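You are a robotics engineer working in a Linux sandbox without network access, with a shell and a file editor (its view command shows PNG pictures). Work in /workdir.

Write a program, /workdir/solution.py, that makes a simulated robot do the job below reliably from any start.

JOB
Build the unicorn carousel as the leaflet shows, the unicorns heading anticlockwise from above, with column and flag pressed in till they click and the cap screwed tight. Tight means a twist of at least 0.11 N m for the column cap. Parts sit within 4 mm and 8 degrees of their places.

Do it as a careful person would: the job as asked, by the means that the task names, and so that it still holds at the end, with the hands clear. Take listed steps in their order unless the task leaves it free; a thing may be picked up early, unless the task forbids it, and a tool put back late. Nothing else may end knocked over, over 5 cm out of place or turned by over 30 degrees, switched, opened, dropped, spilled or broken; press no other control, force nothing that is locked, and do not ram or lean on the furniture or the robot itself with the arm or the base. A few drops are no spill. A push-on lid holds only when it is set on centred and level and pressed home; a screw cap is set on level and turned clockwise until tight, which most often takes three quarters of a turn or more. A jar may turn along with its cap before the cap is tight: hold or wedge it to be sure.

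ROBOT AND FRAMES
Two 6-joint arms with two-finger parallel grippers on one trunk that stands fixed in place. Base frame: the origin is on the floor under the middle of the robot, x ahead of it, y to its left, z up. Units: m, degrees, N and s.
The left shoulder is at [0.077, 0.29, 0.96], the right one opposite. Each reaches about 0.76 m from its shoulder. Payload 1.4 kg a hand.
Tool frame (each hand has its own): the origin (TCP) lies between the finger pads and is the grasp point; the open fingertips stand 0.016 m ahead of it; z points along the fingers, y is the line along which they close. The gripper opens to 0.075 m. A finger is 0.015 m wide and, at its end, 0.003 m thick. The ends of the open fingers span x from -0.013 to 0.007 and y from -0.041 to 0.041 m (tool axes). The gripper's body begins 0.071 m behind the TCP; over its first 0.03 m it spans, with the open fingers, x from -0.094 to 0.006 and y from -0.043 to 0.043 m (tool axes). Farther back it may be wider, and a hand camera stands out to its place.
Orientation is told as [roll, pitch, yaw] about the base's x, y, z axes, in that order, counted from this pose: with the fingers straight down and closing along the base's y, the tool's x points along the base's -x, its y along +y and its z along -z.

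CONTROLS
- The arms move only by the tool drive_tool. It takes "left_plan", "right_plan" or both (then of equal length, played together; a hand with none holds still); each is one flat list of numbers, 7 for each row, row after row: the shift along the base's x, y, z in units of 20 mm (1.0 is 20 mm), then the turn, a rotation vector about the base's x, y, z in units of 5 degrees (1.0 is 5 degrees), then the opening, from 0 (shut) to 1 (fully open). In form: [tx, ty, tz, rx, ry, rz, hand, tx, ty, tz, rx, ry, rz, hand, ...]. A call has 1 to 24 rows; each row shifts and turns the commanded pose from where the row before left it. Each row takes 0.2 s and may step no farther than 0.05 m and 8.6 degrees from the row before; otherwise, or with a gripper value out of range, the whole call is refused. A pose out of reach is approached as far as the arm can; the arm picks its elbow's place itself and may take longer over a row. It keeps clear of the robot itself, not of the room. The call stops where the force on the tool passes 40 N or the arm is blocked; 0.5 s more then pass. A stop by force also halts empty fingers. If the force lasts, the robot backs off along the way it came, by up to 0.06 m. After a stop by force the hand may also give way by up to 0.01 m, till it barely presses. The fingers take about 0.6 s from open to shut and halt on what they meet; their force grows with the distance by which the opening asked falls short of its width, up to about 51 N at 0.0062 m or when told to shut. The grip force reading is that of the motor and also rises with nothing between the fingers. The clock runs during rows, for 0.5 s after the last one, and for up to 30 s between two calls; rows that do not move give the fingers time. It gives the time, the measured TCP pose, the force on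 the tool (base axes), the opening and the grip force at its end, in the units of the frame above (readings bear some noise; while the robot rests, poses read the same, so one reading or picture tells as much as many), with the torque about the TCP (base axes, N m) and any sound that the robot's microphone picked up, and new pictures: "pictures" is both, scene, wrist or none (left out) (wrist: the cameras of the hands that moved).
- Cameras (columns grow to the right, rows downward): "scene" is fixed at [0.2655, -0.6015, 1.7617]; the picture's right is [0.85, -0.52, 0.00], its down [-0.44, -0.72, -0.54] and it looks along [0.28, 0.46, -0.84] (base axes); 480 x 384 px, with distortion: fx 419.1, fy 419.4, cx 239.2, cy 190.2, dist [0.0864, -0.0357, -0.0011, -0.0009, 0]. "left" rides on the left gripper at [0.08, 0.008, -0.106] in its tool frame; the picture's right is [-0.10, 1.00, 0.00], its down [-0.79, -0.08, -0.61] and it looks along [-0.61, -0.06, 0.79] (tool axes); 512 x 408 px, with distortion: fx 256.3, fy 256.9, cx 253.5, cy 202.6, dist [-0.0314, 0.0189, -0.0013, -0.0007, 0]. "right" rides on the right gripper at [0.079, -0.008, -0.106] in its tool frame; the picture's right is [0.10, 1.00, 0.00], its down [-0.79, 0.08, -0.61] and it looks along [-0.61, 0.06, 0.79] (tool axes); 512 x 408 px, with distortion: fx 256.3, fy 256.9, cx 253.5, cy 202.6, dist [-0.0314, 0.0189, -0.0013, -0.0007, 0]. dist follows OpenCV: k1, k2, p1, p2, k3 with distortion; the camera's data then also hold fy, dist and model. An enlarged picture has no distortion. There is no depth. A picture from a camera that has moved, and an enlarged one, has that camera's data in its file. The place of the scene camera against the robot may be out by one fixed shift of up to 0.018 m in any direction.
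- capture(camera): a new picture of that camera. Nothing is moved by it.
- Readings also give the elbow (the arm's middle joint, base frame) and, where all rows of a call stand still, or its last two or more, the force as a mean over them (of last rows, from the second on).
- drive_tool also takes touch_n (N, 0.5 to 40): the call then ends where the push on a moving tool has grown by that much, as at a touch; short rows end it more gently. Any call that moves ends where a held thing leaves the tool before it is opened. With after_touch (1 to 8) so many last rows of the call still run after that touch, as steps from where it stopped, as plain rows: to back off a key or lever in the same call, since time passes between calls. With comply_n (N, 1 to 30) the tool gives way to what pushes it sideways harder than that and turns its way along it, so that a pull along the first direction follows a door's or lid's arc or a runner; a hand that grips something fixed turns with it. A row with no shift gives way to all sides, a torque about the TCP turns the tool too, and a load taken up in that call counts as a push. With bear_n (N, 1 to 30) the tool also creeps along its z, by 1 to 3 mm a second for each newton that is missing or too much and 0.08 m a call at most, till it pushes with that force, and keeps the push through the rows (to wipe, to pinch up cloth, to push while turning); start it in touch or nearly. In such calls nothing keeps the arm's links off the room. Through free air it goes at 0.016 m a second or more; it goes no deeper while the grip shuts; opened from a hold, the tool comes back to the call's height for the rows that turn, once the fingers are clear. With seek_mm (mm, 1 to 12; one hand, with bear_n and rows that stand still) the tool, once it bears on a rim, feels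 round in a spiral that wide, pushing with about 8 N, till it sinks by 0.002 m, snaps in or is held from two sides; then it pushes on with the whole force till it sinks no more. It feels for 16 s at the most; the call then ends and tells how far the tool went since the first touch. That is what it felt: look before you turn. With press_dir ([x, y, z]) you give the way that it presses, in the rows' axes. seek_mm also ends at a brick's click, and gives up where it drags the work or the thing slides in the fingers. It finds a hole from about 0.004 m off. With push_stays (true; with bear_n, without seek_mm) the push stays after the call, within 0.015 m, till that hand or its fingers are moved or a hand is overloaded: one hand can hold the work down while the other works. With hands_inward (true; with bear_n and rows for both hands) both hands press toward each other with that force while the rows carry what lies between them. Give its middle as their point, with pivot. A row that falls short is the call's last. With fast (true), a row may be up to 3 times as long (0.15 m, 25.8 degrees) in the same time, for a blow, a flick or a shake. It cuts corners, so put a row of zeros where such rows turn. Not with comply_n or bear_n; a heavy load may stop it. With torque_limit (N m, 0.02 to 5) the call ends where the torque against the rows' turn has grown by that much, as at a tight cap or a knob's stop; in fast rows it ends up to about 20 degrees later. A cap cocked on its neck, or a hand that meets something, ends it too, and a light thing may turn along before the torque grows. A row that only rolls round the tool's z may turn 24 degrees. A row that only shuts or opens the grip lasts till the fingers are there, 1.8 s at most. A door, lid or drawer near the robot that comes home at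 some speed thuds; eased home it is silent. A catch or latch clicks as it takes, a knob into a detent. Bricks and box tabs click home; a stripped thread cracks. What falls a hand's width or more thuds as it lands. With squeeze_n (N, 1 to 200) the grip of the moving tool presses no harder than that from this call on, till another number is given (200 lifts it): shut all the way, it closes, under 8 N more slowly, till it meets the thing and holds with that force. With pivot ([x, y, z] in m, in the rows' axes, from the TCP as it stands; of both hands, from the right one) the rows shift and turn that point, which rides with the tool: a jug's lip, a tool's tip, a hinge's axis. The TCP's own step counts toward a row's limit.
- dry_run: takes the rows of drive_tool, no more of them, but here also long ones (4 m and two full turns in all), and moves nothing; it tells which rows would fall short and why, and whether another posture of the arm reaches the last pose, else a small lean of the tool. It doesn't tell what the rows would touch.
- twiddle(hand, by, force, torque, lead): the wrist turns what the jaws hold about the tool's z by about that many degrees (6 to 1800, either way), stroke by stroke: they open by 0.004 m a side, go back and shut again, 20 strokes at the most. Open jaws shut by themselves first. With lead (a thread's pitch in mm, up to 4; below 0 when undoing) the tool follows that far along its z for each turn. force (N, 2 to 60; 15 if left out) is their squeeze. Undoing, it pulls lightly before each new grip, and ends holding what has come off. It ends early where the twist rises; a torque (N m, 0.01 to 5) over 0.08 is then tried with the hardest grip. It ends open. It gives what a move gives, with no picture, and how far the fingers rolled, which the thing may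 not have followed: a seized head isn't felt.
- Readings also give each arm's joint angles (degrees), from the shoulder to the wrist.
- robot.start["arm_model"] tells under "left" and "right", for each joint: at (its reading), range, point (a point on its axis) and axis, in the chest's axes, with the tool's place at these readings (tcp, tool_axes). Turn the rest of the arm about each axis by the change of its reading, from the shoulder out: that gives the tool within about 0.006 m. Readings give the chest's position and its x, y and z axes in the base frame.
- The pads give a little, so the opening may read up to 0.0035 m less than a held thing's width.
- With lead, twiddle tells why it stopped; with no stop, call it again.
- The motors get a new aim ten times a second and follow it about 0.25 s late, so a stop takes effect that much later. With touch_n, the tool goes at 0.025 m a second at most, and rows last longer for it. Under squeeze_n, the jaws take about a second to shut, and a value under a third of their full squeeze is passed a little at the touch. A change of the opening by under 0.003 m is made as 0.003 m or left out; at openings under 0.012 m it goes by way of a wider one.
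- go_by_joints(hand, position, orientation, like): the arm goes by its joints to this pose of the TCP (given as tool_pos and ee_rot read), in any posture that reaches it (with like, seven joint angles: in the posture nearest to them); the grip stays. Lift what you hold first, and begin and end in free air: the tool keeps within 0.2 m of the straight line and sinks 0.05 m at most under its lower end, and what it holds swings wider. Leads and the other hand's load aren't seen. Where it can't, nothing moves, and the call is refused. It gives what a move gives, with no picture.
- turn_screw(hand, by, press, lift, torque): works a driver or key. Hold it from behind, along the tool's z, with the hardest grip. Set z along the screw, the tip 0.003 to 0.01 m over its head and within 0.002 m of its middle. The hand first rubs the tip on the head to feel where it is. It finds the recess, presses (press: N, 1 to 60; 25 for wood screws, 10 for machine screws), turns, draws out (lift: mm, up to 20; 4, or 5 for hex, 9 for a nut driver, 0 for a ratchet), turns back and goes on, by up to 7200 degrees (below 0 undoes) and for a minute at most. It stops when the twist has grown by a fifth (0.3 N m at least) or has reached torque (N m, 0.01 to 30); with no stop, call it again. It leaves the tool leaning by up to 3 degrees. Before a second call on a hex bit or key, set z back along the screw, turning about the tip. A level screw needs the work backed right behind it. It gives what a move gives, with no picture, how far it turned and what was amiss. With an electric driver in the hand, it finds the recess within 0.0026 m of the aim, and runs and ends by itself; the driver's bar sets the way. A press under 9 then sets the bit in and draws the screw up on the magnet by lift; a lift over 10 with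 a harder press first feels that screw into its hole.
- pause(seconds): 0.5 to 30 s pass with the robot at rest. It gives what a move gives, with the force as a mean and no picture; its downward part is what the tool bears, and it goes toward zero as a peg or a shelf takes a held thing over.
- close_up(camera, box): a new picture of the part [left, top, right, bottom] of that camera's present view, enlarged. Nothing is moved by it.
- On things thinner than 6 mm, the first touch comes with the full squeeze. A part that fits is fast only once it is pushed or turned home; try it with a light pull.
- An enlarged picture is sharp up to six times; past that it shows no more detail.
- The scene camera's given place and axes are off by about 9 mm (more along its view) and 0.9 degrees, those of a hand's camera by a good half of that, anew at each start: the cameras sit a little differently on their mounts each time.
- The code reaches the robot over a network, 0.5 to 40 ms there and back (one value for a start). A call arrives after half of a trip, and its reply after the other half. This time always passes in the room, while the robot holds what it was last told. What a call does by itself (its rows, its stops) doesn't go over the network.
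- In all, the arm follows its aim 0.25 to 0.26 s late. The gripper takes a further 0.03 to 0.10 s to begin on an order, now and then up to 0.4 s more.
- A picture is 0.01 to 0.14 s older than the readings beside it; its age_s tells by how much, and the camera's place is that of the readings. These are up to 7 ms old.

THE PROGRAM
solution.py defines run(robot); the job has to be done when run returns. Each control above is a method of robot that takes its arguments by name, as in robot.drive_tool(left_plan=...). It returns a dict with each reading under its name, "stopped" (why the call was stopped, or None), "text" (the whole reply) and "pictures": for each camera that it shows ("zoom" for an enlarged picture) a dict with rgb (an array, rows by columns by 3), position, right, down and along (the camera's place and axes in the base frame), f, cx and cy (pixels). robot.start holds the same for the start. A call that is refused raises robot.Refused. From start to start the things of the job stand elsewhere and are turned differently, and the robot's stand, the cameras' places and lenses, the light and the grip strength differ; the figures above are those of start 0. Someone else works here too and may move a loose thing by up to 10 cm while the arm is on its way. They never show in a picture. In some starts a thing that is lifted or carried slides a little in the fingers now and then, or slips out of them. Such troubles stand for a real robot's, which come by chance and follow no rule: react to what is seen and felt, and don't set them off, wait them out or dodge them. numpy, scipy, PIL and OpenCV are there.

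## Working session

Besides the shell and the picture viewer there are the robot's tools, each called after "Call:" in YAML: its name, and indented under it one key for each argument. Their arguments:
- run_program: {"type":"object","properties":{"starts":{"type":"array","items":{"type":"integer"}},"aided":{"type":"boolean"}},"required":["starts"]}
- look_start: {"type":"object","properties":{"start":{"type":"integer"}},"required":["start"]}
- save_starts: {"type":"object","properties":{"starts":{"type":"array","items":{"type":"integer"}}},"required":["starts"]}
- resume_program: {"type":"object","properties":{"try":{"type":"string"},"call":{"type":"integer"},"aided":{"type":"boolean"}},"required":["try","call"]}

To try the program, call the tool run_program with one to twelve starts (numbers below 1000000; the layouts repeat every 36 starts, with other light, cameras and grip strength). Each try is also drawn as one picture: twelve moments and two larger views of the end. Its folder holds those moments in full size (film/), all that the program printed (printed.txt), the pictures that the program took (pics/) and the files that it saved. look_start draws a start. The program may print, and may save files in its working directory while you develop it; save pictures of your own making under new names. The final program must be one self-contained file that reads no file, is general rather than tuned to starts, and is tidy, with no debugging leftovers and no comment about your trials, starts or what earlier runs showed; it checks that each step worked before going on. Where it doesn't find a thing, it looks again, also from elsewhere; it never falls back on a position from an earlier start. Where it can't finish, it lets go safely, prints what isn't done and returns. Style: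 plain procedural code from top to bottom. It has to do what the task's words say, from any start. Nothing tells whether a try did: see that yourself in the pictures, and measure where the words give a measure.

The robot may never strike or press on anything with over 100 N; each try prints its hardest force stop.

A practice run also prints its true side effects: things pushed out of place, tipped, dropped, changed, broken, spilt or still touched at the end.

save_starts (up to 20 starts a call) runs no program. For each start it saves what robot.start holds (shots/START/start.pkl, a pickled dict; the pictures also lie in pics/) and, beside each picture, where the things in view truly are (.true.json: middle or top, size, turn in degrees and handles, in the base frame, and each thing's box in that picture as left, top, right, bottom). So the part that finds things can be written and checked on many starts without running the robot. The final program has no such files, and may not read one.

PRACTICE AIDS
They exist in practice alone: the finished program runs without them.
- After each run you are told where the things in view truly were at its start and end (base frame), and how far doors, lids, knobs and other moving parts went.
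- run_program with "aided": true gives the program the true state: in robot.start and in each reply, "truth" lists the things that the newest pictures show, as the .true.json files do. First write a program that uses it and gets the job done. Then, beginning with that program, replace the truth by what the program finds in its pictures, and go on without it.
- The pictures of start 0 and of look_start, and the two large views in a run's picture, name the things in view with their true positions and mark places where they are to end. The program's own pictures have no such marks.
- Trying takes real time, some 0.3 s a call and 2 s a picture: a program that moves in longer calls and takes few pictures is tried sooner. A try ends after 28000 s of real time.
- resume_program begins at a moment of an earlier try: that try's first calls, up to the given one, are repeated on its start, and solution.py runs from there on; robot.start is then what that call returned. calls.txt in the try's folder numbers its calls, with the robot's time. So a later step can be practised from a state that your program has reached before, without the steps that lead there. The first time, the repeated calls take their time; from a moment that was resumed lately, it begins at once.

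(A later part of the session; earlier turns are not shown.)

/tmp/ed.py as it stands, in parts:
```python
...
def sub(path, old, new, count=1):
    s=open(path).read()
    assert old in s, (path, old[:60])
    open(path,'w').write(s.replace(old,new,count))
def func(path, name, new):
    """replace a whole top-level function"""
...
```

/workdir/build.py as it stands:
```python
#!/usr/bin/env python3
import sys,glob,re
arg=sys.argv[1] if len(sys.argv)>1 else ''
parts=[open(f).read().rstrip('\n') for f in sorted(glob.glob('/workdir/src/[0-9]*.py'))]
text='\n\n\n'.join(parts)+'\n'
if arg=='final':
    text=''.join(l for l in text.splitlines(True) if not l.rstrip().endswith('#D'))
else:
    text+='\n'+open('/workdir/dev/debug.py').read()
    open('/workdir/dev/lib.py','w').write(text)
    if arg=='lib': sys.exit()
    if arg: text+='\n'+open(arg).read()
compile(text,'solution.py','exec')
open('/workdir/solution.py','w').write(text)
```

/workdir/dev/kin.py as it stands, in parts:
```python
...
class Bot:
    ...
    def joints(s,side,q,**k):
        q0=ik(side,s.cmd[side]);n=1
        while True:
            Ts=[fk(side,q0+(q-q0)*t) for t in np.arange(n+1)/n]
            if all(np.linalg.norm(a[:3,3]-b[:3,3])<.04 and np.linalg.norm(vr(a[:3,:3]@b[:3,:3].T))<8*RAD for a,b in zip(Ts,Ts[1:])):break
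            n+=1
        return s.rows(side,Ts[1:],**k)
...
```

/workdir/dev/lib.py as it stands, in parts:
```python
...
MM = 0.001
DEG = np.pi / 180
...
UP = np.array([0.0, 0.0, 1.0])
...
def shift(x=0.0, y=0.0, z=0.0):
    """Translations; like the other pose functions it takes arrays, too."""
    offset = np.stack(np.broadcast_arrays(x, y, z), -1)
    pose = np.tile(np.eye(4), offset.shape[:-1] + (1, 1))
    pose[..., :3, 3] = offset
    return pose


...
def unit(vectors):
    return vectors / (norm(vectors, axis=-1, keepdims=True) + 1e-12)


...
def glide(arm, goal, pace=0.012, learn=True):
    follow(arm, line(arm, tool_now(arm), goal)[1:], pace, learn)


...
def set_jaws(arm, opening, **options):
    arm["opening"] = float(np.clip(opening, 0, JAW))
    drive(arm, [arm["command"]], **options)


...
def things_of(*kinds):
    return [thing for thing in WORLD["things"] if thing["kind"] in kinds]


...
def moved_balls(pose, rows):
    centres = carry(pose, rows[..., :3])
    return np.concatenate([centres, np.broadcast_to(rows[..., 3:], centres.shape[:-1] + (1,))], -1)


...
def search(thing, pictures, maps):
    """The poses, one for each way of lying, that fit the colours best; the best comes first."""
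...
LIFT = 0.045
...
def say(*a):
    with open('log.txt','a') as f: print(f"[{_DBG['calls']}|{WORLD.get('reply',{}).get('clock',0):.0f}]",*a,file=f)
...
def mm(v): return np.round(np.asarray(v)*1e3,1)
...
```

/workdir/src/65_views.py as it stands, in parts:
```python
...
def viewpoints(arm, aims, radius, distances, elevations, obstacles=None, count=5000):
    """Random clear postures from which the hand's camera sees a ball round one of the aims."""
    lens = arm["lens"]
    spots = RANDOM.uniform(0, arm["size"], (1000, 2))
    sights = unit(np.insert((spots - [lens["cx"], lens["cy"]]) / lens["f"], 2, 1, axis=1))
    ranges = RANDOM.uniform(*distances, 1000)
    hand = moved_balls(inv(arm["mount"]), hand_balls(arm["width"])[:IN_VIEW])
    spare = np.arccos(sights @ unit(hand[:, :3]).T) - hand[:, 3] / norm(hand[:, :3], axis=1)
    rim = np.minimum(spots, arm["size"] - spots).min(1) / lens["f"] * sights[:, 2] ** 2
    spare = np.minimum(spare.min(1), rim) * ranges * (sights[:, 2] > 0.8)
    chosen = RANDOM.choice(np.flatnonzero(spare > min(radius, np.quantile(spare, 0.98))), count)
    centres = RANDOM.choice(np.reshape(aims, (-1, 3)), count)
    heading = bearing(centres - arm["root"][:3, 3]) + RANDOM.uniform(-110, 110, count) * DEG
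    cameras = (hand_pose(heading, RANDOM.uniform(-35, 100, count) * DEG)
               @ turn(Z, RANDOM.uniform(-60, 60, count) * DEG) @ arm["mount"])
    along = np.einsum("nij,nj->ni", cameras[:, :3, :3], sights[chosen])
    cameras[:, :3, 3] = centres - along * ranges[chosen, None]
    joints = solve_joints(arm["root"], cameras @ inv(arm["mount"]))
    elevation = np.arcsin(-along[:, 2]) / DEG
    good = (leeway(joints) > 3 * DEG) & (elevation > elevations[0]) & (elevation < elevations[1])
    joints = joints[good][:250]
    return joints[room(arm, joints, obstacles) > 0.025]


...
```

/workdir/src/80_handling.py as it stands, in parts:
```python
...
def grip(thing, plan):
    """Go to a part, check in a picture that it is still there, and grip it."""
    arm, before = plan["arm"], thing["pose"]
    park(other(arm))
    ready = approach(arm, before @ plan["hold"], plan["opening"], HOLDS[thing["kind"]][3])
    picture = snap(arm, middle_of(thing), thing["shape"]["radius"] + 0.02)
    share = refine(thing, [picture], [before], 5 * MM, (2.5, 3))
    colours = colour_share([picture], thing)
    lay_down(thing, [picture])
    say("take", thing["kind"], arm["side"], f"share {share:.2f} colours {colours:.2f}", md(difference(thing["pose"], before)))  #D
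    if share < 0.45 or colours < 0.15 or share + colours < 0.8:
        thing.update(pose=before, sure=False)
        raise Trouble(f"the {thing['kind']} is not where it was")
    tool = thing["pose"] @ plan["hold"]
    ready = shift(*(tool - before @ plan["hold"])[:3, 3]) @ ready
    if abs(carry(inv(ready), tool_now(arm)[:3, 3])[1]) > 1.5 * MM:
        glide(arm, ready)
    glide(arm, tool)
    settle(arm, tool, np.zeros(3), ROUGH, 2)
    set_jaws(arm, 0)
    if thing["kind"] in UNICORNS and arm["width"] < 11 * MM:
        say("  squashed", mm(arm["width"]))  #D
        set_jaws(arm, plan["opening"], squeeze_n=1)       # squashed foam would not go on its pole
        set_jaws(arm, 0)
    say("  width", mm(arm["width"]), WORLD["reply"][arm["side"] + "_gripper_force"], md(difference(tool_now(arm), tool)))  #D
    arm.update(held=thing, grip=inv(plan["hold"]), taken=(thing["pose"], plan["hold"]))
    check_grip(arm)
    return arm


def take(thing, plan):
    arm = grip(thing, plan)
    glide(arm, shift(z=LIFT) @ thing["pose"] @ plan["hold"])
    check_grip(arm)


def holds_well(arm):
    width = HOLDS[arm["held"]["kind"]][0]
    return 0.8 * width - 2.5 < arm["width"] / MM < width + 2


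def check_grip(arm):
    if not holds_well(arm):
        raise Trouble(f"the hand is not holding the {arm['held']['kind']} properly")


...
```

```bash
cd /workdir; cat src/50_room.py; cat dev/debug.py; cat dev/u1.py; cat dev/t_x.py
```

```text
# ------------------------------------------------------------------------------------ clearance

FAR = 0.04
FINGER = joined(*[balls((front, half, z), (back, half, z), radius) for z, front, back, half, radius
                  in [(13.5, 4.5, -4.5, 1.5, 2.5), (8, 4, -10, 2, 3), (1, 3, -17, 2.5, 4),
                      (-8, 2, -26, 3.5, 5), (-19, 1, -37, 5.5, 6.5), (-31, -1, -49, 8, 9),
                      (-45, -3, -64, 10, 11), (-60, -4, -84, 12, 13)]],
                balls((3, 9, -26), (3, 22, -63), 5.5))["balls"]
PALM = joined(balls((-4, -28, -76), (-4, 28, -76), 11),
              *[balls((-2, y, -76), (-86, y, -76), 9) for y in (-36, 36)],
              *[balls((-14, y, -86), (-76, y, -84), 17) for y in (-28, 0, 28)],
              balls((-44, 0, -110), (-44, 0, -180), 31), balls((-5, 0, -113), (60, 0, -115), 10),
              balls((87, 0, -115), (87, 0, -115), 24))["balls"]
IN_VIEW = 2 * len(FINGER) + 33
LINK_BALLS = [(3, joined(balls((0, 0, 0), (0, 0, 0), 42), balls((-70, 0, 74), (-50, 0, 74), 38))),
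              (2, joined(balls((-60, 0, 60), (-60, 0, 220), 38))),
              (1, joined(balls((0, 0, 110), (0, 0, 264), 48)))]
ARM_SOLIDS = [(6, joined(box((-96, -62, -98), (8, 62, -30)), box((-50, -48, -30), (8, 48, 17)),
                         rod(31, -200, -95, (-44, 0)), box((-20, -8, -122), (70, 8, -106)),
                         rod(24, -135, -95, (87, 0)))),
              (3, joined(box((-100, -35, -38), (38, 35, 108)))),
              (2, joined(box((-95, -36, -40), (30, 36, 80)), rod(36, 60, 245, (-60, 0)))),
              (1, joined(rod(45, -40, 300)))]


def hand_balls(opening):
    """Spheres (x, y, z, radius) that fill the hand; the camera's come last."""
    sides = np.repeat([1, -1, 0], [len(FINGER), len(FINGER), len(PALM)])[:, None] * [0, 0.5, 0, 0]
    return np.r_[FINGER, FINGER * [1, -1, 1, 1], PALM] + np.multiply.outer(opening, sides)


def arm_balls(arm, joints, opening):
    frames = link_frames(arm["root"], joints)
    groups = [(6, hand_balls(opening))] + [(link, shape["balls"]) for link, shape in LINK_BALLS]
    return np.concatenate([moved_balls(frames[..., link, :, :], rows) for link, rows in groups], -2)


def moved_balls(pose, rows):
    centres = carry(pose, rows[..., :3])
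    return np.concatenate([centres, np.broadcast_to(rows[..., 3:], centres.shape[:-1] + (1,))], -1)


def arm_things(arm, joints=None):
    """The arm as obstacles for the other one."""
    frames = link_frames(arm["root"], posture(arm) if joints is None else joints)
    return [{"shape": shape, "pose": frames[link], "berth": 0.02} for link, shape in ARM_SOLIDS]


def gaps(spheres, obstacles, floor=TABLE):
    """The least distance, up to FAR, from each set of spheres to the table and the obstacles."""
    flat = spheres.reshape(-1, 4)
    order = np.argsort(flat[:, 2] - flat[:, 3])
    centres, radii = flat[order, :3], flat[order, 3]
    lows = centres[:, 2] - radii
    least = np.minimum(lows - floor, FAR)
    for thing in obstacles:
        pose, shape, berth = thing["pose"], thing["shape"], thing.get("berth", 0)
        middle, span = middle_of(thing), shape["radius"] + berth + FAR
        count = np.searchsorted(lows, middle[2] + span)
        apart = centres[:count] - middle
        near = np.flatnonzero(np.einsum("ij,ij->i", apart, apart) < (span + radii[:count]) ** 2)
        if not len(near):
            continue
        local = (centres[near] - pose[:3, 3]) @ pose[:3, :3]
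        for solid in shape["solids"]:
            x, y, z = (abs(local - solid[:3]) - solid[3:6]).T
            side = (np.hypot(np.maximum(x, 0), np.maximum(y, 0))
                    + np.minimum(np.maximum(x, y), 0) - solid[6])
            distance = (np.hypot(np.maximum(side, 0), np.maximum(z, 0))
                        + np.minimum(np.maximum(side, z), 0))
            least[near] = np.minimum(least[near], distance - radii[near] - berth)
    result = np.empty(len(flat))
    result[order] = least
    return result.reshape(spheres.shape[:-1]).min(-1)


def own_gap(arm, joints):
    """The distance from the hand's body to the same arm's upper arm."""
    frames = link_frames(arm["root"], joints)
    x, y, z = np.moveaxis(carry(inv(frames[:, 1]) @ frames[:, 6], PALM[:, :3]), -1, 0)
    return (np.sqrt(x * x + y * y + (z - np.clip(z, 0, 0.264)) ** 2) - PALM[:, 3]).min(-1) - 0.05


def room(arm, joints, obstacles=None):
    """The clearance of the arm, and of what it holds, at these postures."""
    if obstacles is None:
        obstacles = all_but(arm["held"]) + arm_things(other(arm))
    spheres = arm_balls(arm, joints, arm["width"])
    if arm["held"]:
        load = moved_balls(tool_pose(arm["root"], joints) @ arm["grip"],
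                           arm["held"]["shape"]["balls"])
        spheres = np.concatenate([spheres, load], -2)
    return np.minimum(gaps(spheres, obstacles), own_gap(arm, joints))


def free_way(arm, start, end):
    """Whether the straight way between two postures is clear; near tight ends less room will do."""
    distance = 0.45 * abs(end - start).max()
    part = np.linspace(0, 1, int(distance / 0.012) + 2)
    rooms = room(arm, start + part[:, None] * (end - start))
    needed = np.minimum(rooms[0] + 0.12 * distance * part, rooms[-1] + 0.12 * distance * (1 - part))
    return bool((rooms > np.minimum(needed - 2 * MM, 0.022)).all())


def escape(arm, joints):
    """Small steps that lead from a posture in a tight spot out into the open."""
    path, gap = [joints], room(arm, joints[None])[0]
    for _ in range(20):
        if gap > 0.026:
            break
        tool = tool_pose(arm["root"], path[-1])
        size = np.clip(gap, 5 * MM, 0.015) * np.repeat([1, 2], 3)
        steps = np.r_[np.c_[RANDOM.normal(0, 1, (60, 3)), np.zeros((60, 3))], RANDOM.normal(0, 1, (60, 6))]
        options = solve_joints(arm["root"], np.array([nudged(tool, step) for step in unit(steps) * size]))
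        options = options[leeway(options) > min(leeway(path[-1]), 0)]
        rooms = np.r_[room(arm, options), gap]
        if rooms.argmax() < len(options):
            path, gap = path + [options[rooms.argmax()]], rooms.max()
    return path


def join_up(arm, start, goal):
    """A clear path between two postures in the open, or None: paths grow from both ends."""
    if free_way(arm, start, goal):
        return [start, goal]
    grown = [[start]], [[goal]]
    for number, spread in enumerate(np.repeat([10, 20, 35, 20, 45, 20, 45], 2) * DEG):
        own, far = grown[number % 2], grown[1 - number % 2]
        tips, aims = [np.array([path[-1] for path in paths]) for paths in (own, far)]
        stops = RANDOM.choice(tips, 120)
        rise = shift(*RANDOM.uniform((-0.08, -0.05, 0), (0.03, 0.05, 0.16), (30, 3)).T)
        stops[:30] = solve_joints(arm["root"], rise @ tool_pose(arm["root"], stops[:30]))
        stops[30:] += (RANDOM.uniform(0, 0.7, (90, 1)) * (RANDOM.choice(aims, 90) - stops[30:])
                       + RANDOM.normal(0, spread, (90, 6)))
        stops = stops[leeway(stops) > 0]
        stops = stops[room(arm, stops) > 0.028]
        for stop in sorted(stops, key=lambda stop: norm(stop - start) + norm(stop - goal))[:24]:
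            path = own[norm(tips - stop, axis=1).argmin()]
            if free_way(arm, path[-1], stop):
                own.append(path + [stop])
                for i in norm(aims - stop, axis=1).argsort()[:2]:
                    if free_way(arm, stop, aims[i]):
                        return (own[-1] + far[i][::-1])[::1 - 2 * (number % 2)]
    return None


def find_way(arm, goal):
    """A clear path to a posture, or None."""
    away, back = escape(arm, posture(arm)), escape(arm, goal)
    between = join_up(arm, away[-1], back[-1])
    if between is None:
        return None
    path = away[:-1] + between + back[::-1][1:]
    for i in range(len(path) - 2, 0, -1):
        if free_way(arm, path[i - 1], path[i + 1]):
            del path[i]
    return path[1:]


def travel(arm, goal):
    path = find_way(arm, goal)
    if path is None:
        raise Trouble(f"no clear way for the {arm['side']} arm")
    follow(arm, path)
import pickle as _pk, time as _tm, os as _os
np.set_printoptions(precision=2,suppress=True,linewidth=170)
_DBG={'calls':0,'pics':[],'t0':_tm.time()}
def say(*a):
    with open('log.txt','a') as f: print(f"[{_DBG['calls']}|{WORLD.get('reply',{}).get('clock',0):.0f}]",*a,file=f)
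def trace(arm,plan,reply):
    _DBG['calls']+=1
    if [l for l in reply['text'].splitlines() if not l.startswith(('left_','right_','chest','clock','stops so')) and 'allow a turn' not in l]: say('EVENT',arm['side'],[l for l in reply['text'].splitlines() if not l.startswith(('left_','right_','chest','clock','stops so')) and 'allow a turn' not in l])
def mm(v): return np.round(np.asarray(v)*1e3,1)
def dg(v): return np.round(np.asarray(v)/DEG,2)
def md(v): return f'{mm(v[:3])}{dg(v[3:])}'
def radial(arm,v):
    u=unit((arm['held']['pose'][:3,3]-arm['root'][:3,3])[:2]);return mm([v@u,v@[-u[1],u[0]]])
def keep(name,obj): _pk.dump(obj,open(name+'.pkl','wb'))
def load(path): return _pk.load(open(path,'rb'))
def slim(p): return {**{k:p[k] for k in ('rgb','f','centre','hands')},'pose':p['pose'].copy(),'side':p['arm']['side'] if 'arm' in p else p['side'],'n':p.get('n',-1),'scale':p.get('scale',p['f']/.4),'loads':[dict(kind=l['kind'],pose=l['pose'].copy()) for l in p.get('loads',[])]}
def fat(p):
    p=dict(p);p['smooth']=cv2.GaussianBlur(p['rgb'].astype(np.float32),(0,0),.8);p['pose']=p['pose'].copy();p.setdefault('scale',p['f']/.4);p['loads']=[dict(l,shape=SHAPES[l['kind']]) for l in p.get('loads',[])]
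    for a in WORLD['arms']:
        if a['side']==p['side']: p['arm']=a
    return p
def snapped(p,told):
    _DBG['calls']+=1;p['n']=_DBG['calls'];a=p['arm']
    p['drift']=difference(standing(told['position'],told['along'],told['right']),tool_pose(a['stand'],a['read'])@a['given mount'])
    if _DBG.get('keep'): _DBG['pics'].append(dict(slim(p),tag=_DBG.get('tag')))
def overlay(p,things,z=1.5,text=''):
    im=cv2.resize(p['rgb'],None,fx=z,fy=z,interpolation=cv2.INTER_CUBIC)
    for k,t in enumerate(things):
        for x in drawn(p,t)[1]: cv2.circle(im,tuple(np.round(((x+.5)*z-.5)*16).astype(int).tolist()),13,[(255,255,0),(0,255,0),(0,255,255),(255,0,0)][k%4],-1,cv2.LINE_AA,4)
    im=np.ascontiguousarray(im[::-1,::-1]);cv2.putText(im,text,(4,16),0,.5,(255,255,0),1,cv2.LINE_AA)
    return im
def fitted(pictures,ts,cues):
    _DBG['cues']=cues
    if _DBG.get('draw'):
        _os.makedirs('fit',exist_ok=True)
        for i,p in enumerate(pictures):
            cv2.imwrite(f"fit/{p.get('n',0):04d}.jpg",overlay(p,ts,1,f"{p.get('n')} "+' '.join(f"{t['kind'][:3]}{t['match'][i]*100:.0f}" for t in ts))[:,:,::-1])
def grid(ims,cols=3,scale=1,out='/tmp/a.png'):
    ims=[cv2.resize(np.ascontiguousarray(i),None,fx=scale,fy=scale,interpolation=cv2.INTER_CUBIC if scale>1 else cv2.INTER_AREA) for i in ims]
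    h=max(i.shape[0] for i in ims);w=max(i.shape[1] for i in ims);M=np.zeros(((len(ims)+cols-1)//cols*h,cols*w,3),np.uint8)
    for k,i in enumerate(ims): M[k//cols*h:k//cols*h+i.shape[0],k%cols*w:k%cols*w+i.shape[1]]=i
    cv2.imwrite(out,M[:,:,::-1])
def begin(robot):
    WORLD['robot']=robot;WORLD['arms']=[new_arm('left',1,robot.start),new_arm('right',-1,robot.start)];take_readings(robot.start)
def save_world(name):
    shapes=bare();keep(name,dict(arms=WORLD['arms'],things=WORLD['things'],extra={k:v for k,v in WORLD.items() if k not in ('robot','arms','things','reply','tiles','calibration')}));say('saved',name)
    for t,s in zip(WORLD['things'],shapes): t['shape']=s
def load_world(path,robot=None):
    D=load(path);WORLD.update(D['extra']);WORLD['arms']=D['arms'];WORLD['things']=D['things']
    if things_of('room'):
        things_of('room')[0]['kind']='stand';new_thing('walls',shift(*things_of('base')[0]['pose'][:2,3],TABLE))
    for t in D['things']: t['shape']=SHAPES[t['kind']];t.setdefault('lean',np.eye(4));t.setdefault('squash',np.eye(4))
    things_of('base')[0].setdefault('home',shift(*things_of('base')[0]['pose'][:2,3],TABLE))
    if 'middle' not in D['extra']: WORLD['middle']=things_of('base')[0]['pose'][:2,3];WORLD['clicked']=any(t['placed'] for t in things_of('column'))
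    if robot: WORLD['robot']=robot;take_readings(robot.start)
    return D
def bare():
    shapes=[t.pop('shape') for t in WORLD['things']]
    return shapes
def looked(pictures,arm,thing,spread,span):
    if not _DBG.get('looks'): return
    _os.makedirs('looks',exist_ok=True);shapes=bare()
    P=[dict(slim(p),rgb=cv2.imencode('.jpg',p['rgb'],[cv2.IMWRITE_JPEG_QUALITY,97])[1]) for p in pictures]
    keep(f"looks/{_DBG['calls']:04d}",dict(arms=WORLD['arms'],things=WORLD['things'],extra=dict(built=WORLD.get('built',[])),args=(P,arm,thing,spread,span)))
    for t,s in zip(WORLD['things'],shapes): t['shape']=s
def load_look(path):
    P,arm,thing,spread,span=load_world(path)['args']
    return [fat(dict(p,rgb=cv2.imdecode(p['rgb'],1))) for p in P],arm,thing,spread,span
def tell(tag,arm=None,names=('roof flag','column cap','striped column','carousel deck','carousel base')):
    T=WORLD['robot'].capture(camera='scene');_DBG['calls']+=1;L=T.get('truth')
    if L is None: return
    L=L['things'] if isinstance(L,dict) else L
    d={t['name']:t for t in L}
    say(tag,*[f"{n[-4:]} {np.round(np.array(d[n]['centre'])*1000).astype(int)} {d[n]['yaw']} t{d[n].get('tilt')}" for n in names if n in d])
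def resumed(robot):
    if 'from' not in _DBG: return 0
    load_world('/workdir/runs/'+_DBG['from'][0]+'.pkl',robot);_DBG.get('fix',lambda:0)()
    return _DBG['from'][1]
_DBG['looks']=1;_DBG['save']=1;_DBG['draw']=1

_new_arm=new_arm
def new_arm(side,sign,start):
    if 'from' not in _DBG: return _new_arm(side,sign,start)
    return dict([a for a in load('/workdir/runs/'+_DBG['from'][0]+'.pkl')['arms'] if a['side']==side][0],held=None)
from lib import *
import glob,sys
run=sys.argv[1];lo,hi=int(sys.argv[2]),int(sys.argv[3])
for f in sorted(glob.glob(f'/workdir/runs/{run}/looks/*.pkl')):
    n=int(f[-8:-4])
    if not lo<=n<=hi: continue
    P,arm,thing,spread,span=load_look(f)
    if len(P)==2:
        try: study(P,thing,spread,span)
        except Trouble: print(n,'trouble');continue
    out=[]
    for u in [t for t in WORLD['built'] if t['kind'] in UNICORNS]:
        home=u['pose'];S=[];ys=np.arange(-60,61,4)
        for y in ys:
            u['pose']=home@turn(Z,y*DEG);s=0;c=0
            for p in P:
                _,spots,normals=drawn(p,u);x,yy=(np.round(spots).astype(int)+SLIDE).T
                s+=edge_maps(p)[directions(normals),yy,x].sum();c+=len(spots)
            S.append(s/(c+20))
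        u['pose']=home@turn(Z,ys[np.argmax(S)]*DEG)
        fit(P,[([u],1.5*MM)],[near(u,.7,(2,2,5))])
        out.append(f"{u['kind'][:3]} {ys[np.argmax(S)]:4d} fit {difference(u['pose'],home)[5]/DEG:5.1f} sh {share_of([u]):.2f} n{u['points'].sum():3d} |");u['pose']=home
    print(n,*out)
_bring=bring
def bring(arm,job):
    if job['kind'] in UNICORNS and not _DBG.get('forced'):
        _DBG['forced']=1;say('FORCED regrip');lay_aside(arm);raise Trouble('test')
    _bring(arm,job)
```

```bash
cd /workdir; ./build.py lib; grep -E "saved s(08|09|10|11|12|13)" runs/06[345]*/log.txt; cat runs/065_start7/printed.txt | tail -5; ls runs/065_start7
```

```text
runs/063_start1/log.txt:[1328|2254] saved s08
runs/063_start1/log.txt:[1384|2371] saved s09
runs/063_start1/log.txt:[1431|2445] saved s10
runs/063_start1/log.txt:[1617|2770] saved s11
runs/063_start1/log.txt:[1654|2834] saved s12
runs/063_start1/log.txt:[1699|2907] saved s13
runs/063_start5/log.txt:[919|1785] saved s08
runs/063_start5/log.txt:[947|1841] saved s09
runs/063_start5/log.txt:[980|1894] saved s10
runs/063_start5/log.txt:[1149|2202] saved s11
runs/063_start5/log.txt:[1178|2251] saved s12
runs/063_start5/log.txt:[1222|2324] saved s13
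runs/065_start4/log.txt:[846|1734] saved s08
runs/065_start4/log.txt:[870|1778] saved s09
runs/065_start4/log.txt:[902|1828] saved s10
runs/065_start7/log.txt:[1482|2811] saved s08
runs/065_start7/log.txt:[1518|2873] saved s09
runs/065_start7/log.txt:[1551|2925] saved s10
runs/065_start7/log.txt:[1733|3248] saved s11
runs/065_start7/log.txt:[1900|3528] saved s12
runs/065_start7/log.txt:[1959|3617] saved s13
runs/065_start8/log.txt:[1468|2878] saved s08
runs/065_start8/log.txt:[1497|2932] saved s09
runs/065_start8/log.txt:[1532|2987] saved s10
runs/065_start8/log.txt:[1710|3307] saved s11
runs/065_start8/log.txt:[1806|3518] saved s12
runs/065_start8/log.txt:[1845|3583] saved s13
The carousel is built.
calls.txt
end.pkl
film
film.png
fit
log.txt
looks
pics
printed.txt
s01.pkl
s02.pkl
s03.pkl
s04.pkl
s05.pkl
s06.pkl
s07.pkl
s08.pkl
s09.pkl
s10.pkl
s11.pkl
s12.pkl
s13.pkl
solution.py
w01.pkl
w02.pkl
w03.pkl
w04.pkl
w05.pkl
w06.pkl
w07.pkl
w08.pkl
w09.pkl
w10.pkl
w11.pkl
w12.pkl
w13.pkl
w14.pkl
w15.pkl
w16.pkl
w17.pkl
w18.pkl
w19.pkl
```

```bash
cd /workdir; (./py u1.py 065_start7 1400 1960 > /tmp/u7.txt &  ./py u1.py 065_start8 1440 1850 > /tmp/u8.txt; wait); python3 - <<'E'
import re
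for f in ('/tmp/u7.txt','/tmp/u8.txt'):
    print(f)
    for l in open(f):
        p=l.split('|');n=l.split()[0];o=[]
        for q in p[:-1]:
            m=re.search(r'(pur|whi) +(-?\d+) fit +(-?[\d.]+) sh ([\d.]+) n *(\d+)',q)
            o.append(f"{m[1][0]}{float(m[3]):5.0f}" if float(m[4])>.55 and int(m[5])>50 else '     .')
        if any('.' not in x for x in o): print(n,*o,end=' ; ')
    print()
E
```

```text
/tmp/u7.txt
1418 p    1 w   -5 ; 1422 p    1 w   -5 ; 1429 p    1 w   -5 ; 1432 p    1 w   -5 ; 1435 p    1 w   -5 ; 1438 p    1 w   -5 ; 1464 p    0 w   -6 w    0 ; 1468 p    1 w   -6 w    1 ; 1471 p    1 w   -6 w    2 ; 1474 p    1 w   -6 w    1 ; 1478 p    1 w   -6 w    1 ; 1495 p    0 w   -4 w    1      . ; 1500 p    0 w   -4 w    1      . ; 1503 p    1 w   -4 w    1      . ; 1510 p    0 w   -4 w    1      . ; 1514 p    0 w   -4 w    1      . ; 1624      .      . w    1      . ; 1646 p   -2 w  -31 w   -0 p   -6 ; 1662      .      . w   -1 p   -6 ; 1683      .      . w   -0 p   -6 ; 1699 p  -14      . w   -1      . ; 
/tmp/u8.txt
1441 w    1 p    1 w    0 ; 1444 w    1 p    1 w    0 ; 1447 w    1 p    1 w   -0 ; 1452 w    1 p    1 w    0 ; 1455 w    1 p    1 w    0 ; 1458 w    1 p    1 w    0 ; 1461 w    1 p    0 w   -0 ; 1464 w    2 p    1 w    0 ; 1482 w    2 p    1 w    0      . ; 1488 w    2 p    1 w    0      . ; 1493 w    2 p    1      .      . ; 1511      . p    3      .      . ; 1519      . p    5      .      . ; 1525      . p    6      .      . ; 1528      . p    5      .      . ; 1537 w    8      .      .      . ; 1596      . p    2      . p    4 ; 1617      . p    1      . p    4 ; 1633      . p    1      . p    3 ; 1657 w    2      .      .      . ; 1674      . p    1      . p    3 ; 1841 w    7      .      .      . ; 
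```

```bash
cd /workdir; ./lg 065_start7 "axle|poles|settled|aim|twists" 170 1500 1740 | head -70; cat /tmp/u7.txt | awk '$1>1510' | cut -c1-170 | head -40
```

```text
[1500|2850]   spin found 2 [88. 88. 81. 20.]
[1500|2850] look canopy [0.75 0.82] [175 136] [0.2 0.  0.2][-0.08 -0.13 -0.03]
[1503|2853] look canopy [0.32 0.33] [174 132] [ 0.7  0.2 -1.1][ 0.75 -0.11  0.04]
[1503|2853] in hand 0.32 -> 0.67 [ 0.7 -0.2 -2.3][ 0.46 -0.56  4.16]
[1510|2864] look canopy [0.66 0.79] [179 136] [-0.4  0.8 -0.4][ 0.49 -0.08  0.13]
[1514|2869] look canopy [0.78 0.81] [178 137] [-0.4  1.   0.1][ 0.13 -0.01  0.08]
[1518|2873] look canopy [0.75 0.83] [154 151] [-1.3  1.   0.1][-0.29 -0.04 -1.41]
[1518|2873] ON share 0.77 colours 0.49 of 0.52 [-1.3  1.   0.1][-0.29 -0.04 -1.41]
[1518|2873] saved w16
[1518|2873] saved s09
[1518|2873] PUT cap real 2222
[1518|2873] plan cap left 1.0
[1523|2886] gap -0.4
[1523|2886] take cap left share 0.83 colours 0.84 [ 0.1 -0.2 -0.1][ 0.19  0.39 -0.  ]
[1527|2894]   width 31.6 5.1 [-0.7  0.4  0.2][0.5  0.41 0.57]
[1531|2907] watch seen 1.00 0.85 across 0.98 [ -80.3 -239.2  150.1]
[1531|2907] left [-25.66  25.92  84.51  20.91   0.09  -0.17]
[1533|2907] look cap [0.9  0.88] [111  57] [ 2.2 -1.4 -0.2][-0.67 -0.54 -0.02]
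[1537|2911] look cap [0.97 0.88] [118  57] [ 0.2 -0.1  0.3][-0.11 -0.03  0.  ]
[1541|2916] look cap [0.97 0.89] [119  57] [-0.1  0.1  0. ][ 0.01 -0.16  0.  ]
[1542|2918] plunge -5.2 [ 0.    0.67  0.   -0.    0.    0.05] [-4.    1.4   0.7   0.03  0.02  0.02]
[1544|2918] look cap [0.96 0.86] [122  57] [ 0.2  0.  -0.1][ 0.04 -0.48  0.  ]
[1545|2921] lower 0 0.4 [ 0.7 -0.8  0.4][ 0.26 -0.06 -0.07] [ 5.   -3.3   1.    0.1   0.05  0.03]
[1547|2921] look cap [0.98 0.79] [122  58] [ 0. -0.  0.][ 0.16  0.15 -0.03]
[1547|2921] seat 0 [ 0.52  0.46 -0.18]
[1551|2925] look cap [0.9  0.88] [134 123] [ 0.2 -1.  -0.1][ 0.51 -0.36  1.42]
[1551|2925] ON share 0.85 colours 0.97 of 0.95 [ 0.2 -1.  -0.1][ 0.51 -0.36  1.42]
[1551|2925] saved w17
[1551|2925] saved s10
[1551|2925] screwing left 3.2 25 70.0
[1555|2935] sight right 0.75 0.76 [157] [179] [ 2.  -3.5 -2.8][ 0.32 -0.06  0.07] [-0.1 -0.2 31.5]
[1555|2935] pinch [47.2  0.6 -4.4][ 0.45 -0.49 -0.7 ] 26.1
[1566|2957] sight left 0.76 0.62 [83] [141] [-3.   3.8  0.1][ 0.    0.14 -0.  ] [ 0.1  0.1 64.7]
[1566|2957] cap at 156.0
[1596|3005] sight left 0.72 0.71 [84] [142] [-2.3  3.1 -0.4][-0.26  0.19  0.  ] [-0.1 -0.7 63.9]
[1596|3005] cap at 155.2
[1624|3052] sight right 0.87 0.75 [188] [135] [-0.4  3.5 -0.7][-0.33  0.29 -0.06] [-0.1 -0.  32. ]
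[1624|3052] pinch [-1.6  5.2 -0.7][-0.43 -0.32  0.36] 16.0
[1631|3064] sight left 0.82 0.62 [91] [153] [-3.3  1.3  0.9][-0.78 -0.15  0.  ] [-0.2  0.5 63.4]
[1631|3064] cap at 154.7
[1646|3097] sight right 0.91 0.76 [147] [136] [-0.4 -0.7 -0.3][-0.57 -0.26 -0.  ] [-0.5  0.3 31.7]
[1646|3097] pinch [ 0.4 -2.1 -0.1][ 0.33 -0.14 -0.4 ] 16.0
[1647|3097] sight left 0.77 0.70 [91] [151] [-3.5  1.3  0. ][-0.38 -0.17  0.  ] [-0.  -0.5 62. ]
[1647|3097] cap at 153.3
[1662|3131] sight right 0.88 0.74 [147] [138] [-0.7  0.7 -0.4][-0.49 -0.11 -0.  ] [-0.4  0.4 31.9]
[1662|3131] pinch [ 1.2 -2.6 -0.4][ 0.48 -0.16 -0.58] 15.6
[1668|3140] sight left 0.73 0.61 [84] [143] [-4.7  3.4  0.9][-1.06 -0.4   0.  ] [ 0.   0.3 61. ]
[1668|3140] cap at 152.3
[1683|3174] sight right 0.87 0.82 [155] [137] [ 0.   0.1 -0.6][-1.12 -0.59 -0.02] [-0.4  0.3 32.2]
[1683|3174] pinch [ 1.  -0.2  0.2][ 1.11 -0.37 -0.05] 16.0
[1684|3174] sight left 0.82 0.65 [82] [148] [-4.6  3.   0.7][-1.03 -0.37  0.  ] [ 0.3  0.2 60. ]
[1684|3174] cap at 151.3
[1699|3207] sight right 0.87 0.75 [146] [140] [0.  0.  0.4][-1.02 -0.27 -0.  ] [-0.4  0.4 32.4]
[1699|3207] pinch [ 1.2 -1.5 -0.2][ 0.82 -0.17 -0.28] 15.6
[1700|3207] sight left 0.69 0.63 [77] [145] [-4.2  3.2  0.6][-0.95 -0.23  0.  ] [ 0.4  0.4 58.8]
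[1700|3207] cap at 150.1
[1733|3248] saved s11
[1733|3248] PUT crown real 3021
[1733|3248] plan crown right 6.2
[1738|3262] gap 0.5
[1738|3262] take crown right share 0.78 colours 0.96 [ 1.3 -0.2 -0. ][-0.02 -0.04  0.23]
1514 pur    0 fit   0.5 sh 0.68 n112 | whi   -4 fit  -4.2 sh 0.75 n100 | whi    0 fit   0.9 sh 0.76 n 81 | pur    0 fit   1.1 sh 0.46 n 36 |
1533 pur   32 fit  32.0 sh 0.00 n  0 | whi  -60 fit -60.0 sh 0.00 n  0 | whi  -60 fit -60.0 sh 0.00 n  0 | pur  -60 fit -60.0 sh 0.00 n  0 |
1537 pur   -4 fit  -4.0 sh 0.00 n  0 | whi  -60 fit -60.0 sh 0.00 n  0 | whi  -60 fit -60.0 sh 0.00 n  0 | pur  -60 fit -60.0 sh 0.00 n  0 |
1541 pur   32 fit  32.0 sh 0.00 n  0 | whi  -60 fit -60.0 sh 0.00 n  0 | whi  -60 fit -60.0 sh 0.00 n  0 | pur  -60 fit -60.0 sh 0.00 n  0 |
1544 pur   36 fit  36.0 sh 0.00 n  0 | whi  -60 fit -60.0 sh 0.00 n  0 | whi  -60 fit -60.0 sh 0.00 n  0 | pur  -60 fit -60.0 sh 0.00 n  0 |
1547 pur   36 fit  37.2 sh 0.27 n  5 | whi  -60 fit -60.0 sh 0.00 n  0 | whi  -60 fit -60.0 sh 0.00 n  0 | pur  -60 fit -60.0 sh 0.00 n  0 |
1555 pur  -16 fit -18.4 sh 0.30 n249 | whi    4 fit   3.2 sh 0.42 n 70 | whi   12 fit  11.2 sh 0.30 n135 | pur   44 fit  44.0 sh 0.30 n 40 |
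1566 pur  -60 fit -60.0 sh 0.00 n  0 | whi  -60 fit -60.0 sh 0.00 n  0 | whi  -60 fit -60.0 sh 0.00 n  0 | pur  -60 fit -60.0 sh 0.00 n  0 |
1596 pur  -60 fit -60.0 sh 0.00 n  0 | whi  -60 fit -60.0 sh 0.00 n  0 | whi  -60 fit -60.0 sh 0.00 n  0 | pur  -60 fit -60.0 sh 0.00 n  0 |
1624 pur  -12 fit -10.5 sh 0.45 n278 | whi  -48 fit -48.8 sh 0.52 n 56 | whi   -4 fit   0.7 sh 0.68 n126 | pur   48 fit  44.6 sh 0.40 n 30 |
1631 pur  -60 fit -60.0 sh 0.00 n  0 | whi  -60 fit -60.0 sh 0.00 n  0 | whi  -60 fit -60.0 sh 0.00 n  0 | pur  -60 fit -60.0 sh 0.00 n  0 |
1646 pur    0 fit  -2.1 sh 0.65 n265 | whi  -32 fit -31.0 sh 0.57 n 60 | whi    0 fit  -0.5 sh 0.70 n137 | pur   -4 fit  -5.8 sh 0.74 n 59 |
1647 pur  -60 fit -60.0 sh 0.00 n  0 | whi  -60 fit -60.0 sh 0.00 n  0 | whi  -60 fit -60.0 sh 0.00 n  0 | pur  -60 fit -60.0 sh 0.00 n  0 |
1662 pur  -16 fit -14.5 sh 0.55 n258 | whi   -8 fit  -7.9 sh 0.61 n 39 | whi   -4 fit  -1.0 sh 0.71 n123 | pur   -4 fit  -6.3 sh 0.67 n 65 |
1668 pur  -60 fit -60.0 sh 0.00 n  0 | whi  -60 fit -60.0 sh 0.00 n  0 | whi  -60 fit -60.0 sh 0.00 n  0 | pur  -60 fit -60.0 sh 0.00 n  0 |
1683 pur  -12 fit -13.5 sh 0.54 n285 | whi  -16 fit -16.1 sh 0.36 n 35 | whi   -4 fit  -0.5 sh 0.75 n124 | pur   -4 fit  -6.2 sh 0.61 n 65 |
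1684 pur  -60 fit -60.0 sh 0.00 n  0 | whi  -60 fit -60.0 sh 0.00 n  0 | whi  -60 fit -60.0 sh 0.00 n  0 | pur  -60 fit -60.0 sh 0.00 n  0 |
1699 pur  -16 fit -14.4 sh 0.58 n275 | whi   56 fit  56.7 sh 0.45 n 32 | whi   -4 fit  -0.8 sh 0.66 n123 | pur  -44 fit -43.2 sh 0.46 n 40 |
1700 pur  -60 fit -60.0 sh 0.00 n  0 | whi  -60 fit -60.0 sh 0.00 n  0 | whi  -60 fit -60.0 sh 0.00 n  0 | pur  -60 fit -60.0 sh 0.00 n  0 |
1748 pur  -60 fit -60.0 sh 0.00 n  0 | whi  -60 fit -60.0 sh 0.00 n  0 | whi  -60 fit -60.0 sh 0.00 n  0 | pur    4 fit   4.9 sh 0.62 n 50 |
1756 pur  -60 fit -60.0 sh 0.00 n  0 | whi  -60 fit -60.0 sh 0.00 n  0 | whi  -60 fit -60.0 sh 0.00 n  0 | pur    0 fit  -0.7 sh 0.58 n 42 |
1759 pur  -60 fit -60.0 sh 0.00 n  0 | whi  -60 fit -60.0 sh 0.00 n  0 | whi  -60 fit -60.0 sh 0.00 n  0 | pur    0 fit  -0.6 sh 0.47 n 41 |
1762 pur  -60 fit -60.0 sh 0.00 n  0 | whi  -60 fit -60.0 sh 0.00 n  0 | whi  -60 fit -60.0 sh 0.00 n  0 | pur    0 fit  -2.0 sh 0.43 n 44 |
1765 pur  -60 fit -60.0 sh 0.00 n  0 | whi  -60 fit -60.0 sh 0.00 n  0 | whi  -60 fit -60.0 sh 0.00 n  0 | pur   -4 fit  -2.0 sh 0.51 n 45 |
1768 pur  -60 fit -60.0 sh 0.00 n  0 | whi  -60 fit -60.0 sh 0.00 n  0 | whi  -60 fit -60.0 sh 0.00 n  0 | pur   -4 fit  -2.1 sh 0.42 n 49 |
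1771 pur  -60 fit -60.0 sh 0.00 n  0 | whi  -60 fit -60.0 sh 0.00 n  0 | whi  -60 fit -60.0 sh 0.00 n  0 | pur    0 fit  -0.7 sh 0.60 n 45 |
1779 pur  -60 fit -60.0 sh 0.00 n  0 | whi  -60 fit -60.0 sh 0.00 n  0 | whi  -60 fit -60.0 sh 0.00 n  0 | pur    0 fit  -0.0 sh 0.54 n 46 |
1783 pur  -60 fit -60.0 sh 0.00 n  0 | whi  -60 fit -60.0 sh 0.00 n  0 | whi  -60 fit -60.0 sh 0.00 n  0 | pur    4 fit   8.2 sh 0.61 n 46 |
1787 pur  -60 fit -60.0 sh 0.00 n  0 | whi  -60 fit -60.0 sh 0.00 n  0 | whi  -60 fit -60.0 sh 0.00 n  0 | pur    4 fit   5.3 sh 0.45 n 41 |
1792 pur  -60 fit -60.0 sh 0.00 n  0 | whi  -60 fit -60.0 sh 0.00 n  0 | whi  -60 fit -60.0 sh 0.00 n  0 | pur    4 fit   2.7 sh 0.65 n 38 |
1795 pur  -60 fit -60.0 sh 0.00 n  0 | whi  -60 fit -60.0 sh 0.00 n  0 | whi  -60 fit -60.0 sh 0.00 n  0 | pur    4 fit   3.6 sh 0.62 n 37 |
1802 pur  -60 fit -60.0 sh 0.00 n  0 | whi  -60 fit -60.0 sh 0.00 n  0 | whi  -60 fit -60.0 sh 0.00 n  0 | pur    4 fit   7.7 sh 0.53 n 35 |
1809 pur  -60 fit -60.0 sh 0.00 n  0 | whi  -60 fit -60.0 sh 0.00 n  0 | whi  -60 fit -60.0 sh 0.00 n  0 | pur    4 fit   7.5 sh 0.45 n 32 |
1816 pur  -60 fit -60.0 sh 0.00 n  0 | whi  -60 fit -60.0 sh 0.00 n  0 | whi  -60 fit -60.0 sh 0.00 n  0 | pur    4 fit   4.8 sh 0.51 n 31 |
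1855 pur  -52 fit -55.6 sh 0.30 n 10 | whi  -60 fit -60.0 sh 0.00 n  0 | whi   20 fit  20.0 sh 0.00 n  0 | pur  -60 fit -60.0 sh 0.00 n  0 |
1862 pur   52 fit  52.3 sh 0.13 n  5 | whi  -60 fit -60.0 sh 0.00 n  0 | whi  -60 fit -60.0 sh 0.00 n  0 | pur  -60 fit -60.0 sh 0.00 n  0 |
1869 pur  -56 fit -57.6 sh 0.27 n 12 | whi  -60 fit -60.0 sh 0.00 n  0 | whi  -60 fit -60.0 sh 0.00 n  0 | pur  -60 fit -60.0 sh 0.00 n  0 |
1873 pur  -52 fit -55.9 sh 0.23 n 12 | whi  -60 fit -60.0 sh 0.00 n  0 | whi  -60 fit -60.0 sh 0.00 n  0 | pur  -60 fit -60.0 sh 0.00 n  0 |
1876 pur  -56 fit -56.4 sh 0.22 n 13 | whi  -60 fit -60.0 sh 0.00 n  0 | whi  -60 fit -60.0 sh 0.00 n  0 | pur  -60 fit -60.0 sh 0.00 n  0 |
1879 pur  -52 fit -55.1 sh 0.30 n 13 | whi  -60 fit -60.0 sh 0.00 n  0 | whi    4 fit   4.0 sh 0.00 n  0 | pur  -60 fit -60.0 sh 0.00 n  0 |
```

```bash
cd /workdir; cat dev/fits.py; ./py fits.py 3 1.0 '065_start7:1513,1514,1555,1624,1646,1699'
```

```text
import sys,glob,cv2,numpy as np,os
from lib import grid
# usage: fits.py cols scale run:n,n,... (n = call number; takes the last fit picture at or before n; n* takes the last two)
ims=[]
for a in sys.argv[3:]:
    r,ns=a.split(':');d=glob.glob(f'/workdir/runs/{r}*')[0];F=sorted(glob.glob(d+'/fit/*.jpg'));N=[int(os.path.basename(f)[:4]) for f in F]
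    for n in ns.split(','):
        k=max(i for i,x in enumerate(N) if x<=int(n.rstrip('*')))
        ims+=[cv2.imread(f)[:,:,::-1] for f in F[k-n.count('*'):k+1]]
grid(ims,int(sys.argv[1]),float(sys.argv[2]))
```

View /tmp/a.png

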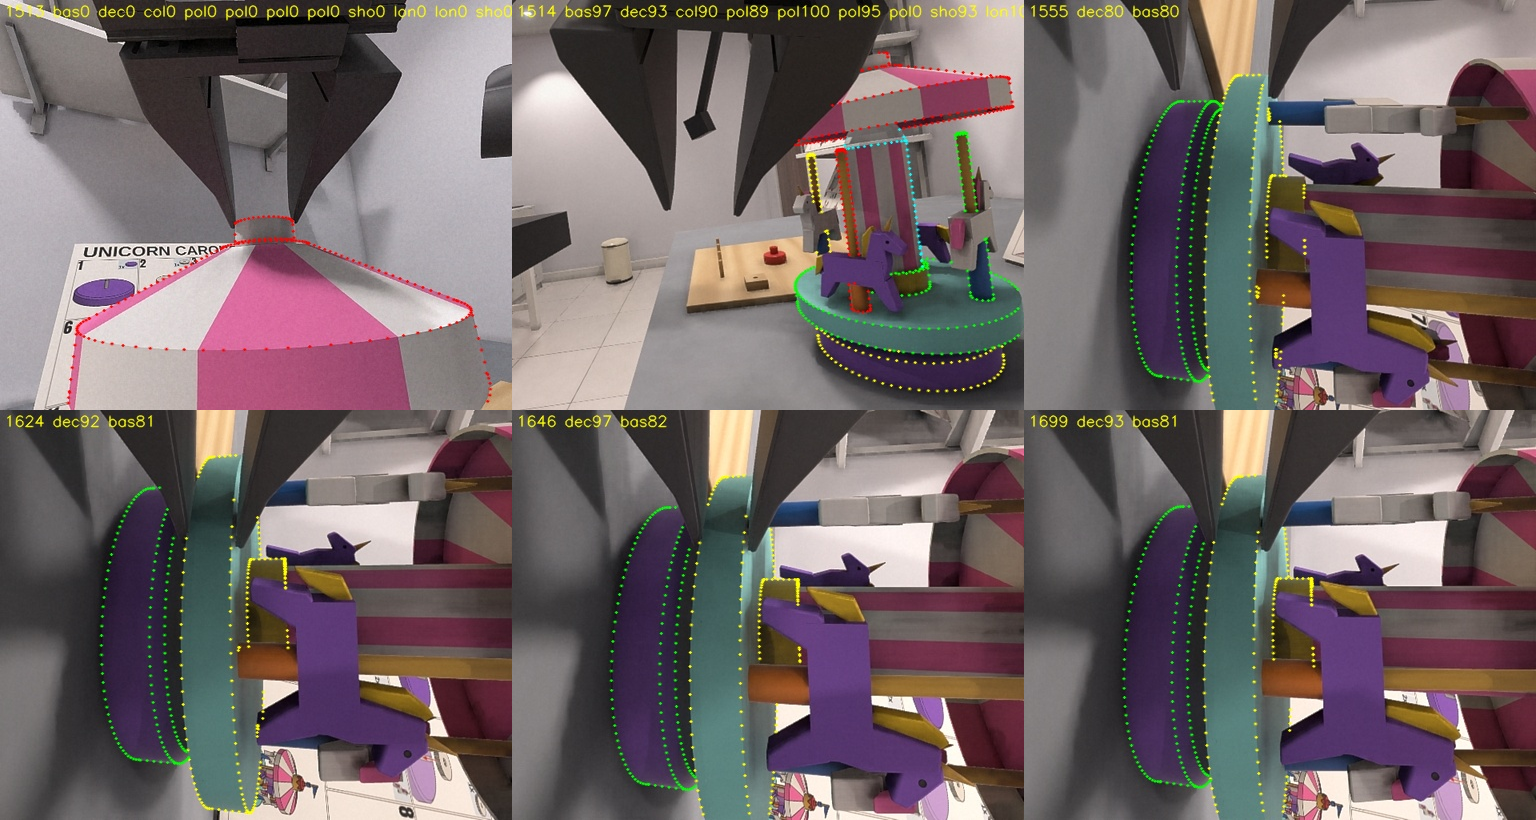

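```bash
cd /workdir; cat > /tmp/e.py <<'E'
import sys; sys.path.insert(0,'/workdir/dev')
from ed import *
S='/workdir/src/'
sub(S+'65_views.py','''    joints = joints[good][:250]
''','''    joints = joints[good & (joints[:, 2] > 50 * DEG)][:250]     # a stretched arm is read badly
''')
sub(S+'80_handling.py','''        set_jaws(arm, plan["opening"], squeeze_n=1)       # squashed foam would not go on its pole
        set_jaws(arm, 0)
''','''        set_jaws(arm, plan["opening"])                    # squashed foam would not go on its pole
        set_jaws(arm, 10.5 * MM)
''')
func(S+'80_handling.py','take','''def take(thing, plan):
    """Grip a part and lift it; if it lies under the deck's rim, it is drawn out first."""
    arm, deck = grip(thing, plan), things_of("deck")[0]
    tool, spheres = thing["pose"] @ plan["hold"], moved_balls(thing["pose"], thing["shape"]["balls"])
    ways = (spheres[:, :3] - deck["pose"][:3, 3]) * [1, 1, 0]
    depths = (0.08 + spheres[:, 3] - norm(ways, axis=1)) * (spheres[:, 2] < deck["pose"][2, 3])
    if deck["placed"] and depths.max() > 0:
        tool = shift(*unit(ways[depths.argmax()]) * depths.max() + MM * UP) @ tool
        say("drawn out", mm(depths.max()))  #D
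        glide(arm, tool)
    glide(arm, shift(z=LIFT) @ tool)
    check_grip(arm)
''')
E
python3 /tmp/e.py; cat dev/ed.py; ./build.py lib; grep -h "look pole" runs/065_start8/log.txt | sed -n 1,400p | awk -F'[|]' '{n=substr($1,2)+0; if(n>=680&&n<=700)print}'; python3 - <<'E'
import re,glob,collections
import numpy as np
R=collections.defaultdict(list)
for f in glob.glob('/workdir/runs/06[345]*/log.txt'):
    L=open(f).read().splitlines()
    for i,l in enumerate(L):
        m=re.search(r'look (\D+) \[ *([\d.]+) +([\d.]+) *\] \[ *(\d+) +(\d+)\]',l)
        if m:
            a,b,na,nb=map(float,m.groups()[1:]);R[m[1]].append(min(a if na>=15 else 1,b if nb>=15 else 1))
for k,v in R.items(): print(k,len(v),np.quantile(v,[.02,.05,.1,.25,.5]).round(2),(np.array(v)<.6).mean().round(2))
E
```

```text
import re
def sub(path, old, new, count=1):
    s=open(path).read()
    assert old in s, (path, old[:60])
    open(path,'w').write(s.replace(old,new,count))
def func(path, name, new):
    """replace a whole top-level function"""
    s=open(path).read()
    m=re.search(r'^def '+name+r'\(.*?(?=^\S|\Z)', s[:], re.S|re.M) 
    i=s.index('def '+name+'(') if s.startswith('def '+name+'(') else s.index('\ndef '+name+'(')+1
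    m=re.search(r'\n\n\n(?=\S)', s[i:])
    j=i+m.start() if m else len(s.rstrip('\n'))
    if new.strip(): s=s[:i]+new.strip('\n')+s[j:]
    else: s=s[:i].rstrip('\n')+s[j:]
    open(path,'w').write(s)
[685|1230] look pole [0.97 0.45] [39 64] [ 0.8  0.3 -2.9][ 0.11  0.03 -0.  ]
[688|1232] look pole [0.97 0.46] [39 68] [ 0.2  0.  -0. ][0.02 0.83 0.  ]
[691|1235] look pole [1.   0.46] [30 65] [ 0.9  0.1 -0. ][-0.05 -0.2   0.  ]
[694|1237] look pole [1.   0.46] [30 61] [-1.2 -0.1 -0. ][ 0.03 -0.38 -0.  ]
[697|1240] look pole [1.   0.51] [31 63] [-2.6 -0.4 -0.1][-0.28  1.25 -0.09]
disc 87 [0.67 0.72 0.75 0.79 0.83] 0.0
deck 115 [0.7  0.71 0.73 0.8  0.85] 0.0
column 56 [0.4  0.44 0.55 0.59 0.64] 0.34
pole 446 [0.38 0.44 0.49 0.62 0.89] 0.23
long straw 113 [0.56 0.6  0.66 0.74 0.81] 0.05
short straw 127 [0.31 0.49 0.57 0.67 0.75] 0.14
white unicorn 355 [0.4  0.46 0.49 0.53 0.58] 0.59
purple unicorn 237 [0.3  0.35 0.39 0.47 0.56] 0.58
canopy 24 [0.26 0.33 0.42 0.66 0.74] 0.17
cap 32 [0.76 0.78 0.8  0.86 0.88] 0.0
crown 42 [0.71 0.73 0.74 0.75 0.76] 0.0
flag 36 [0.64 0.74 0.77 0.81 0.86] 0.03
```

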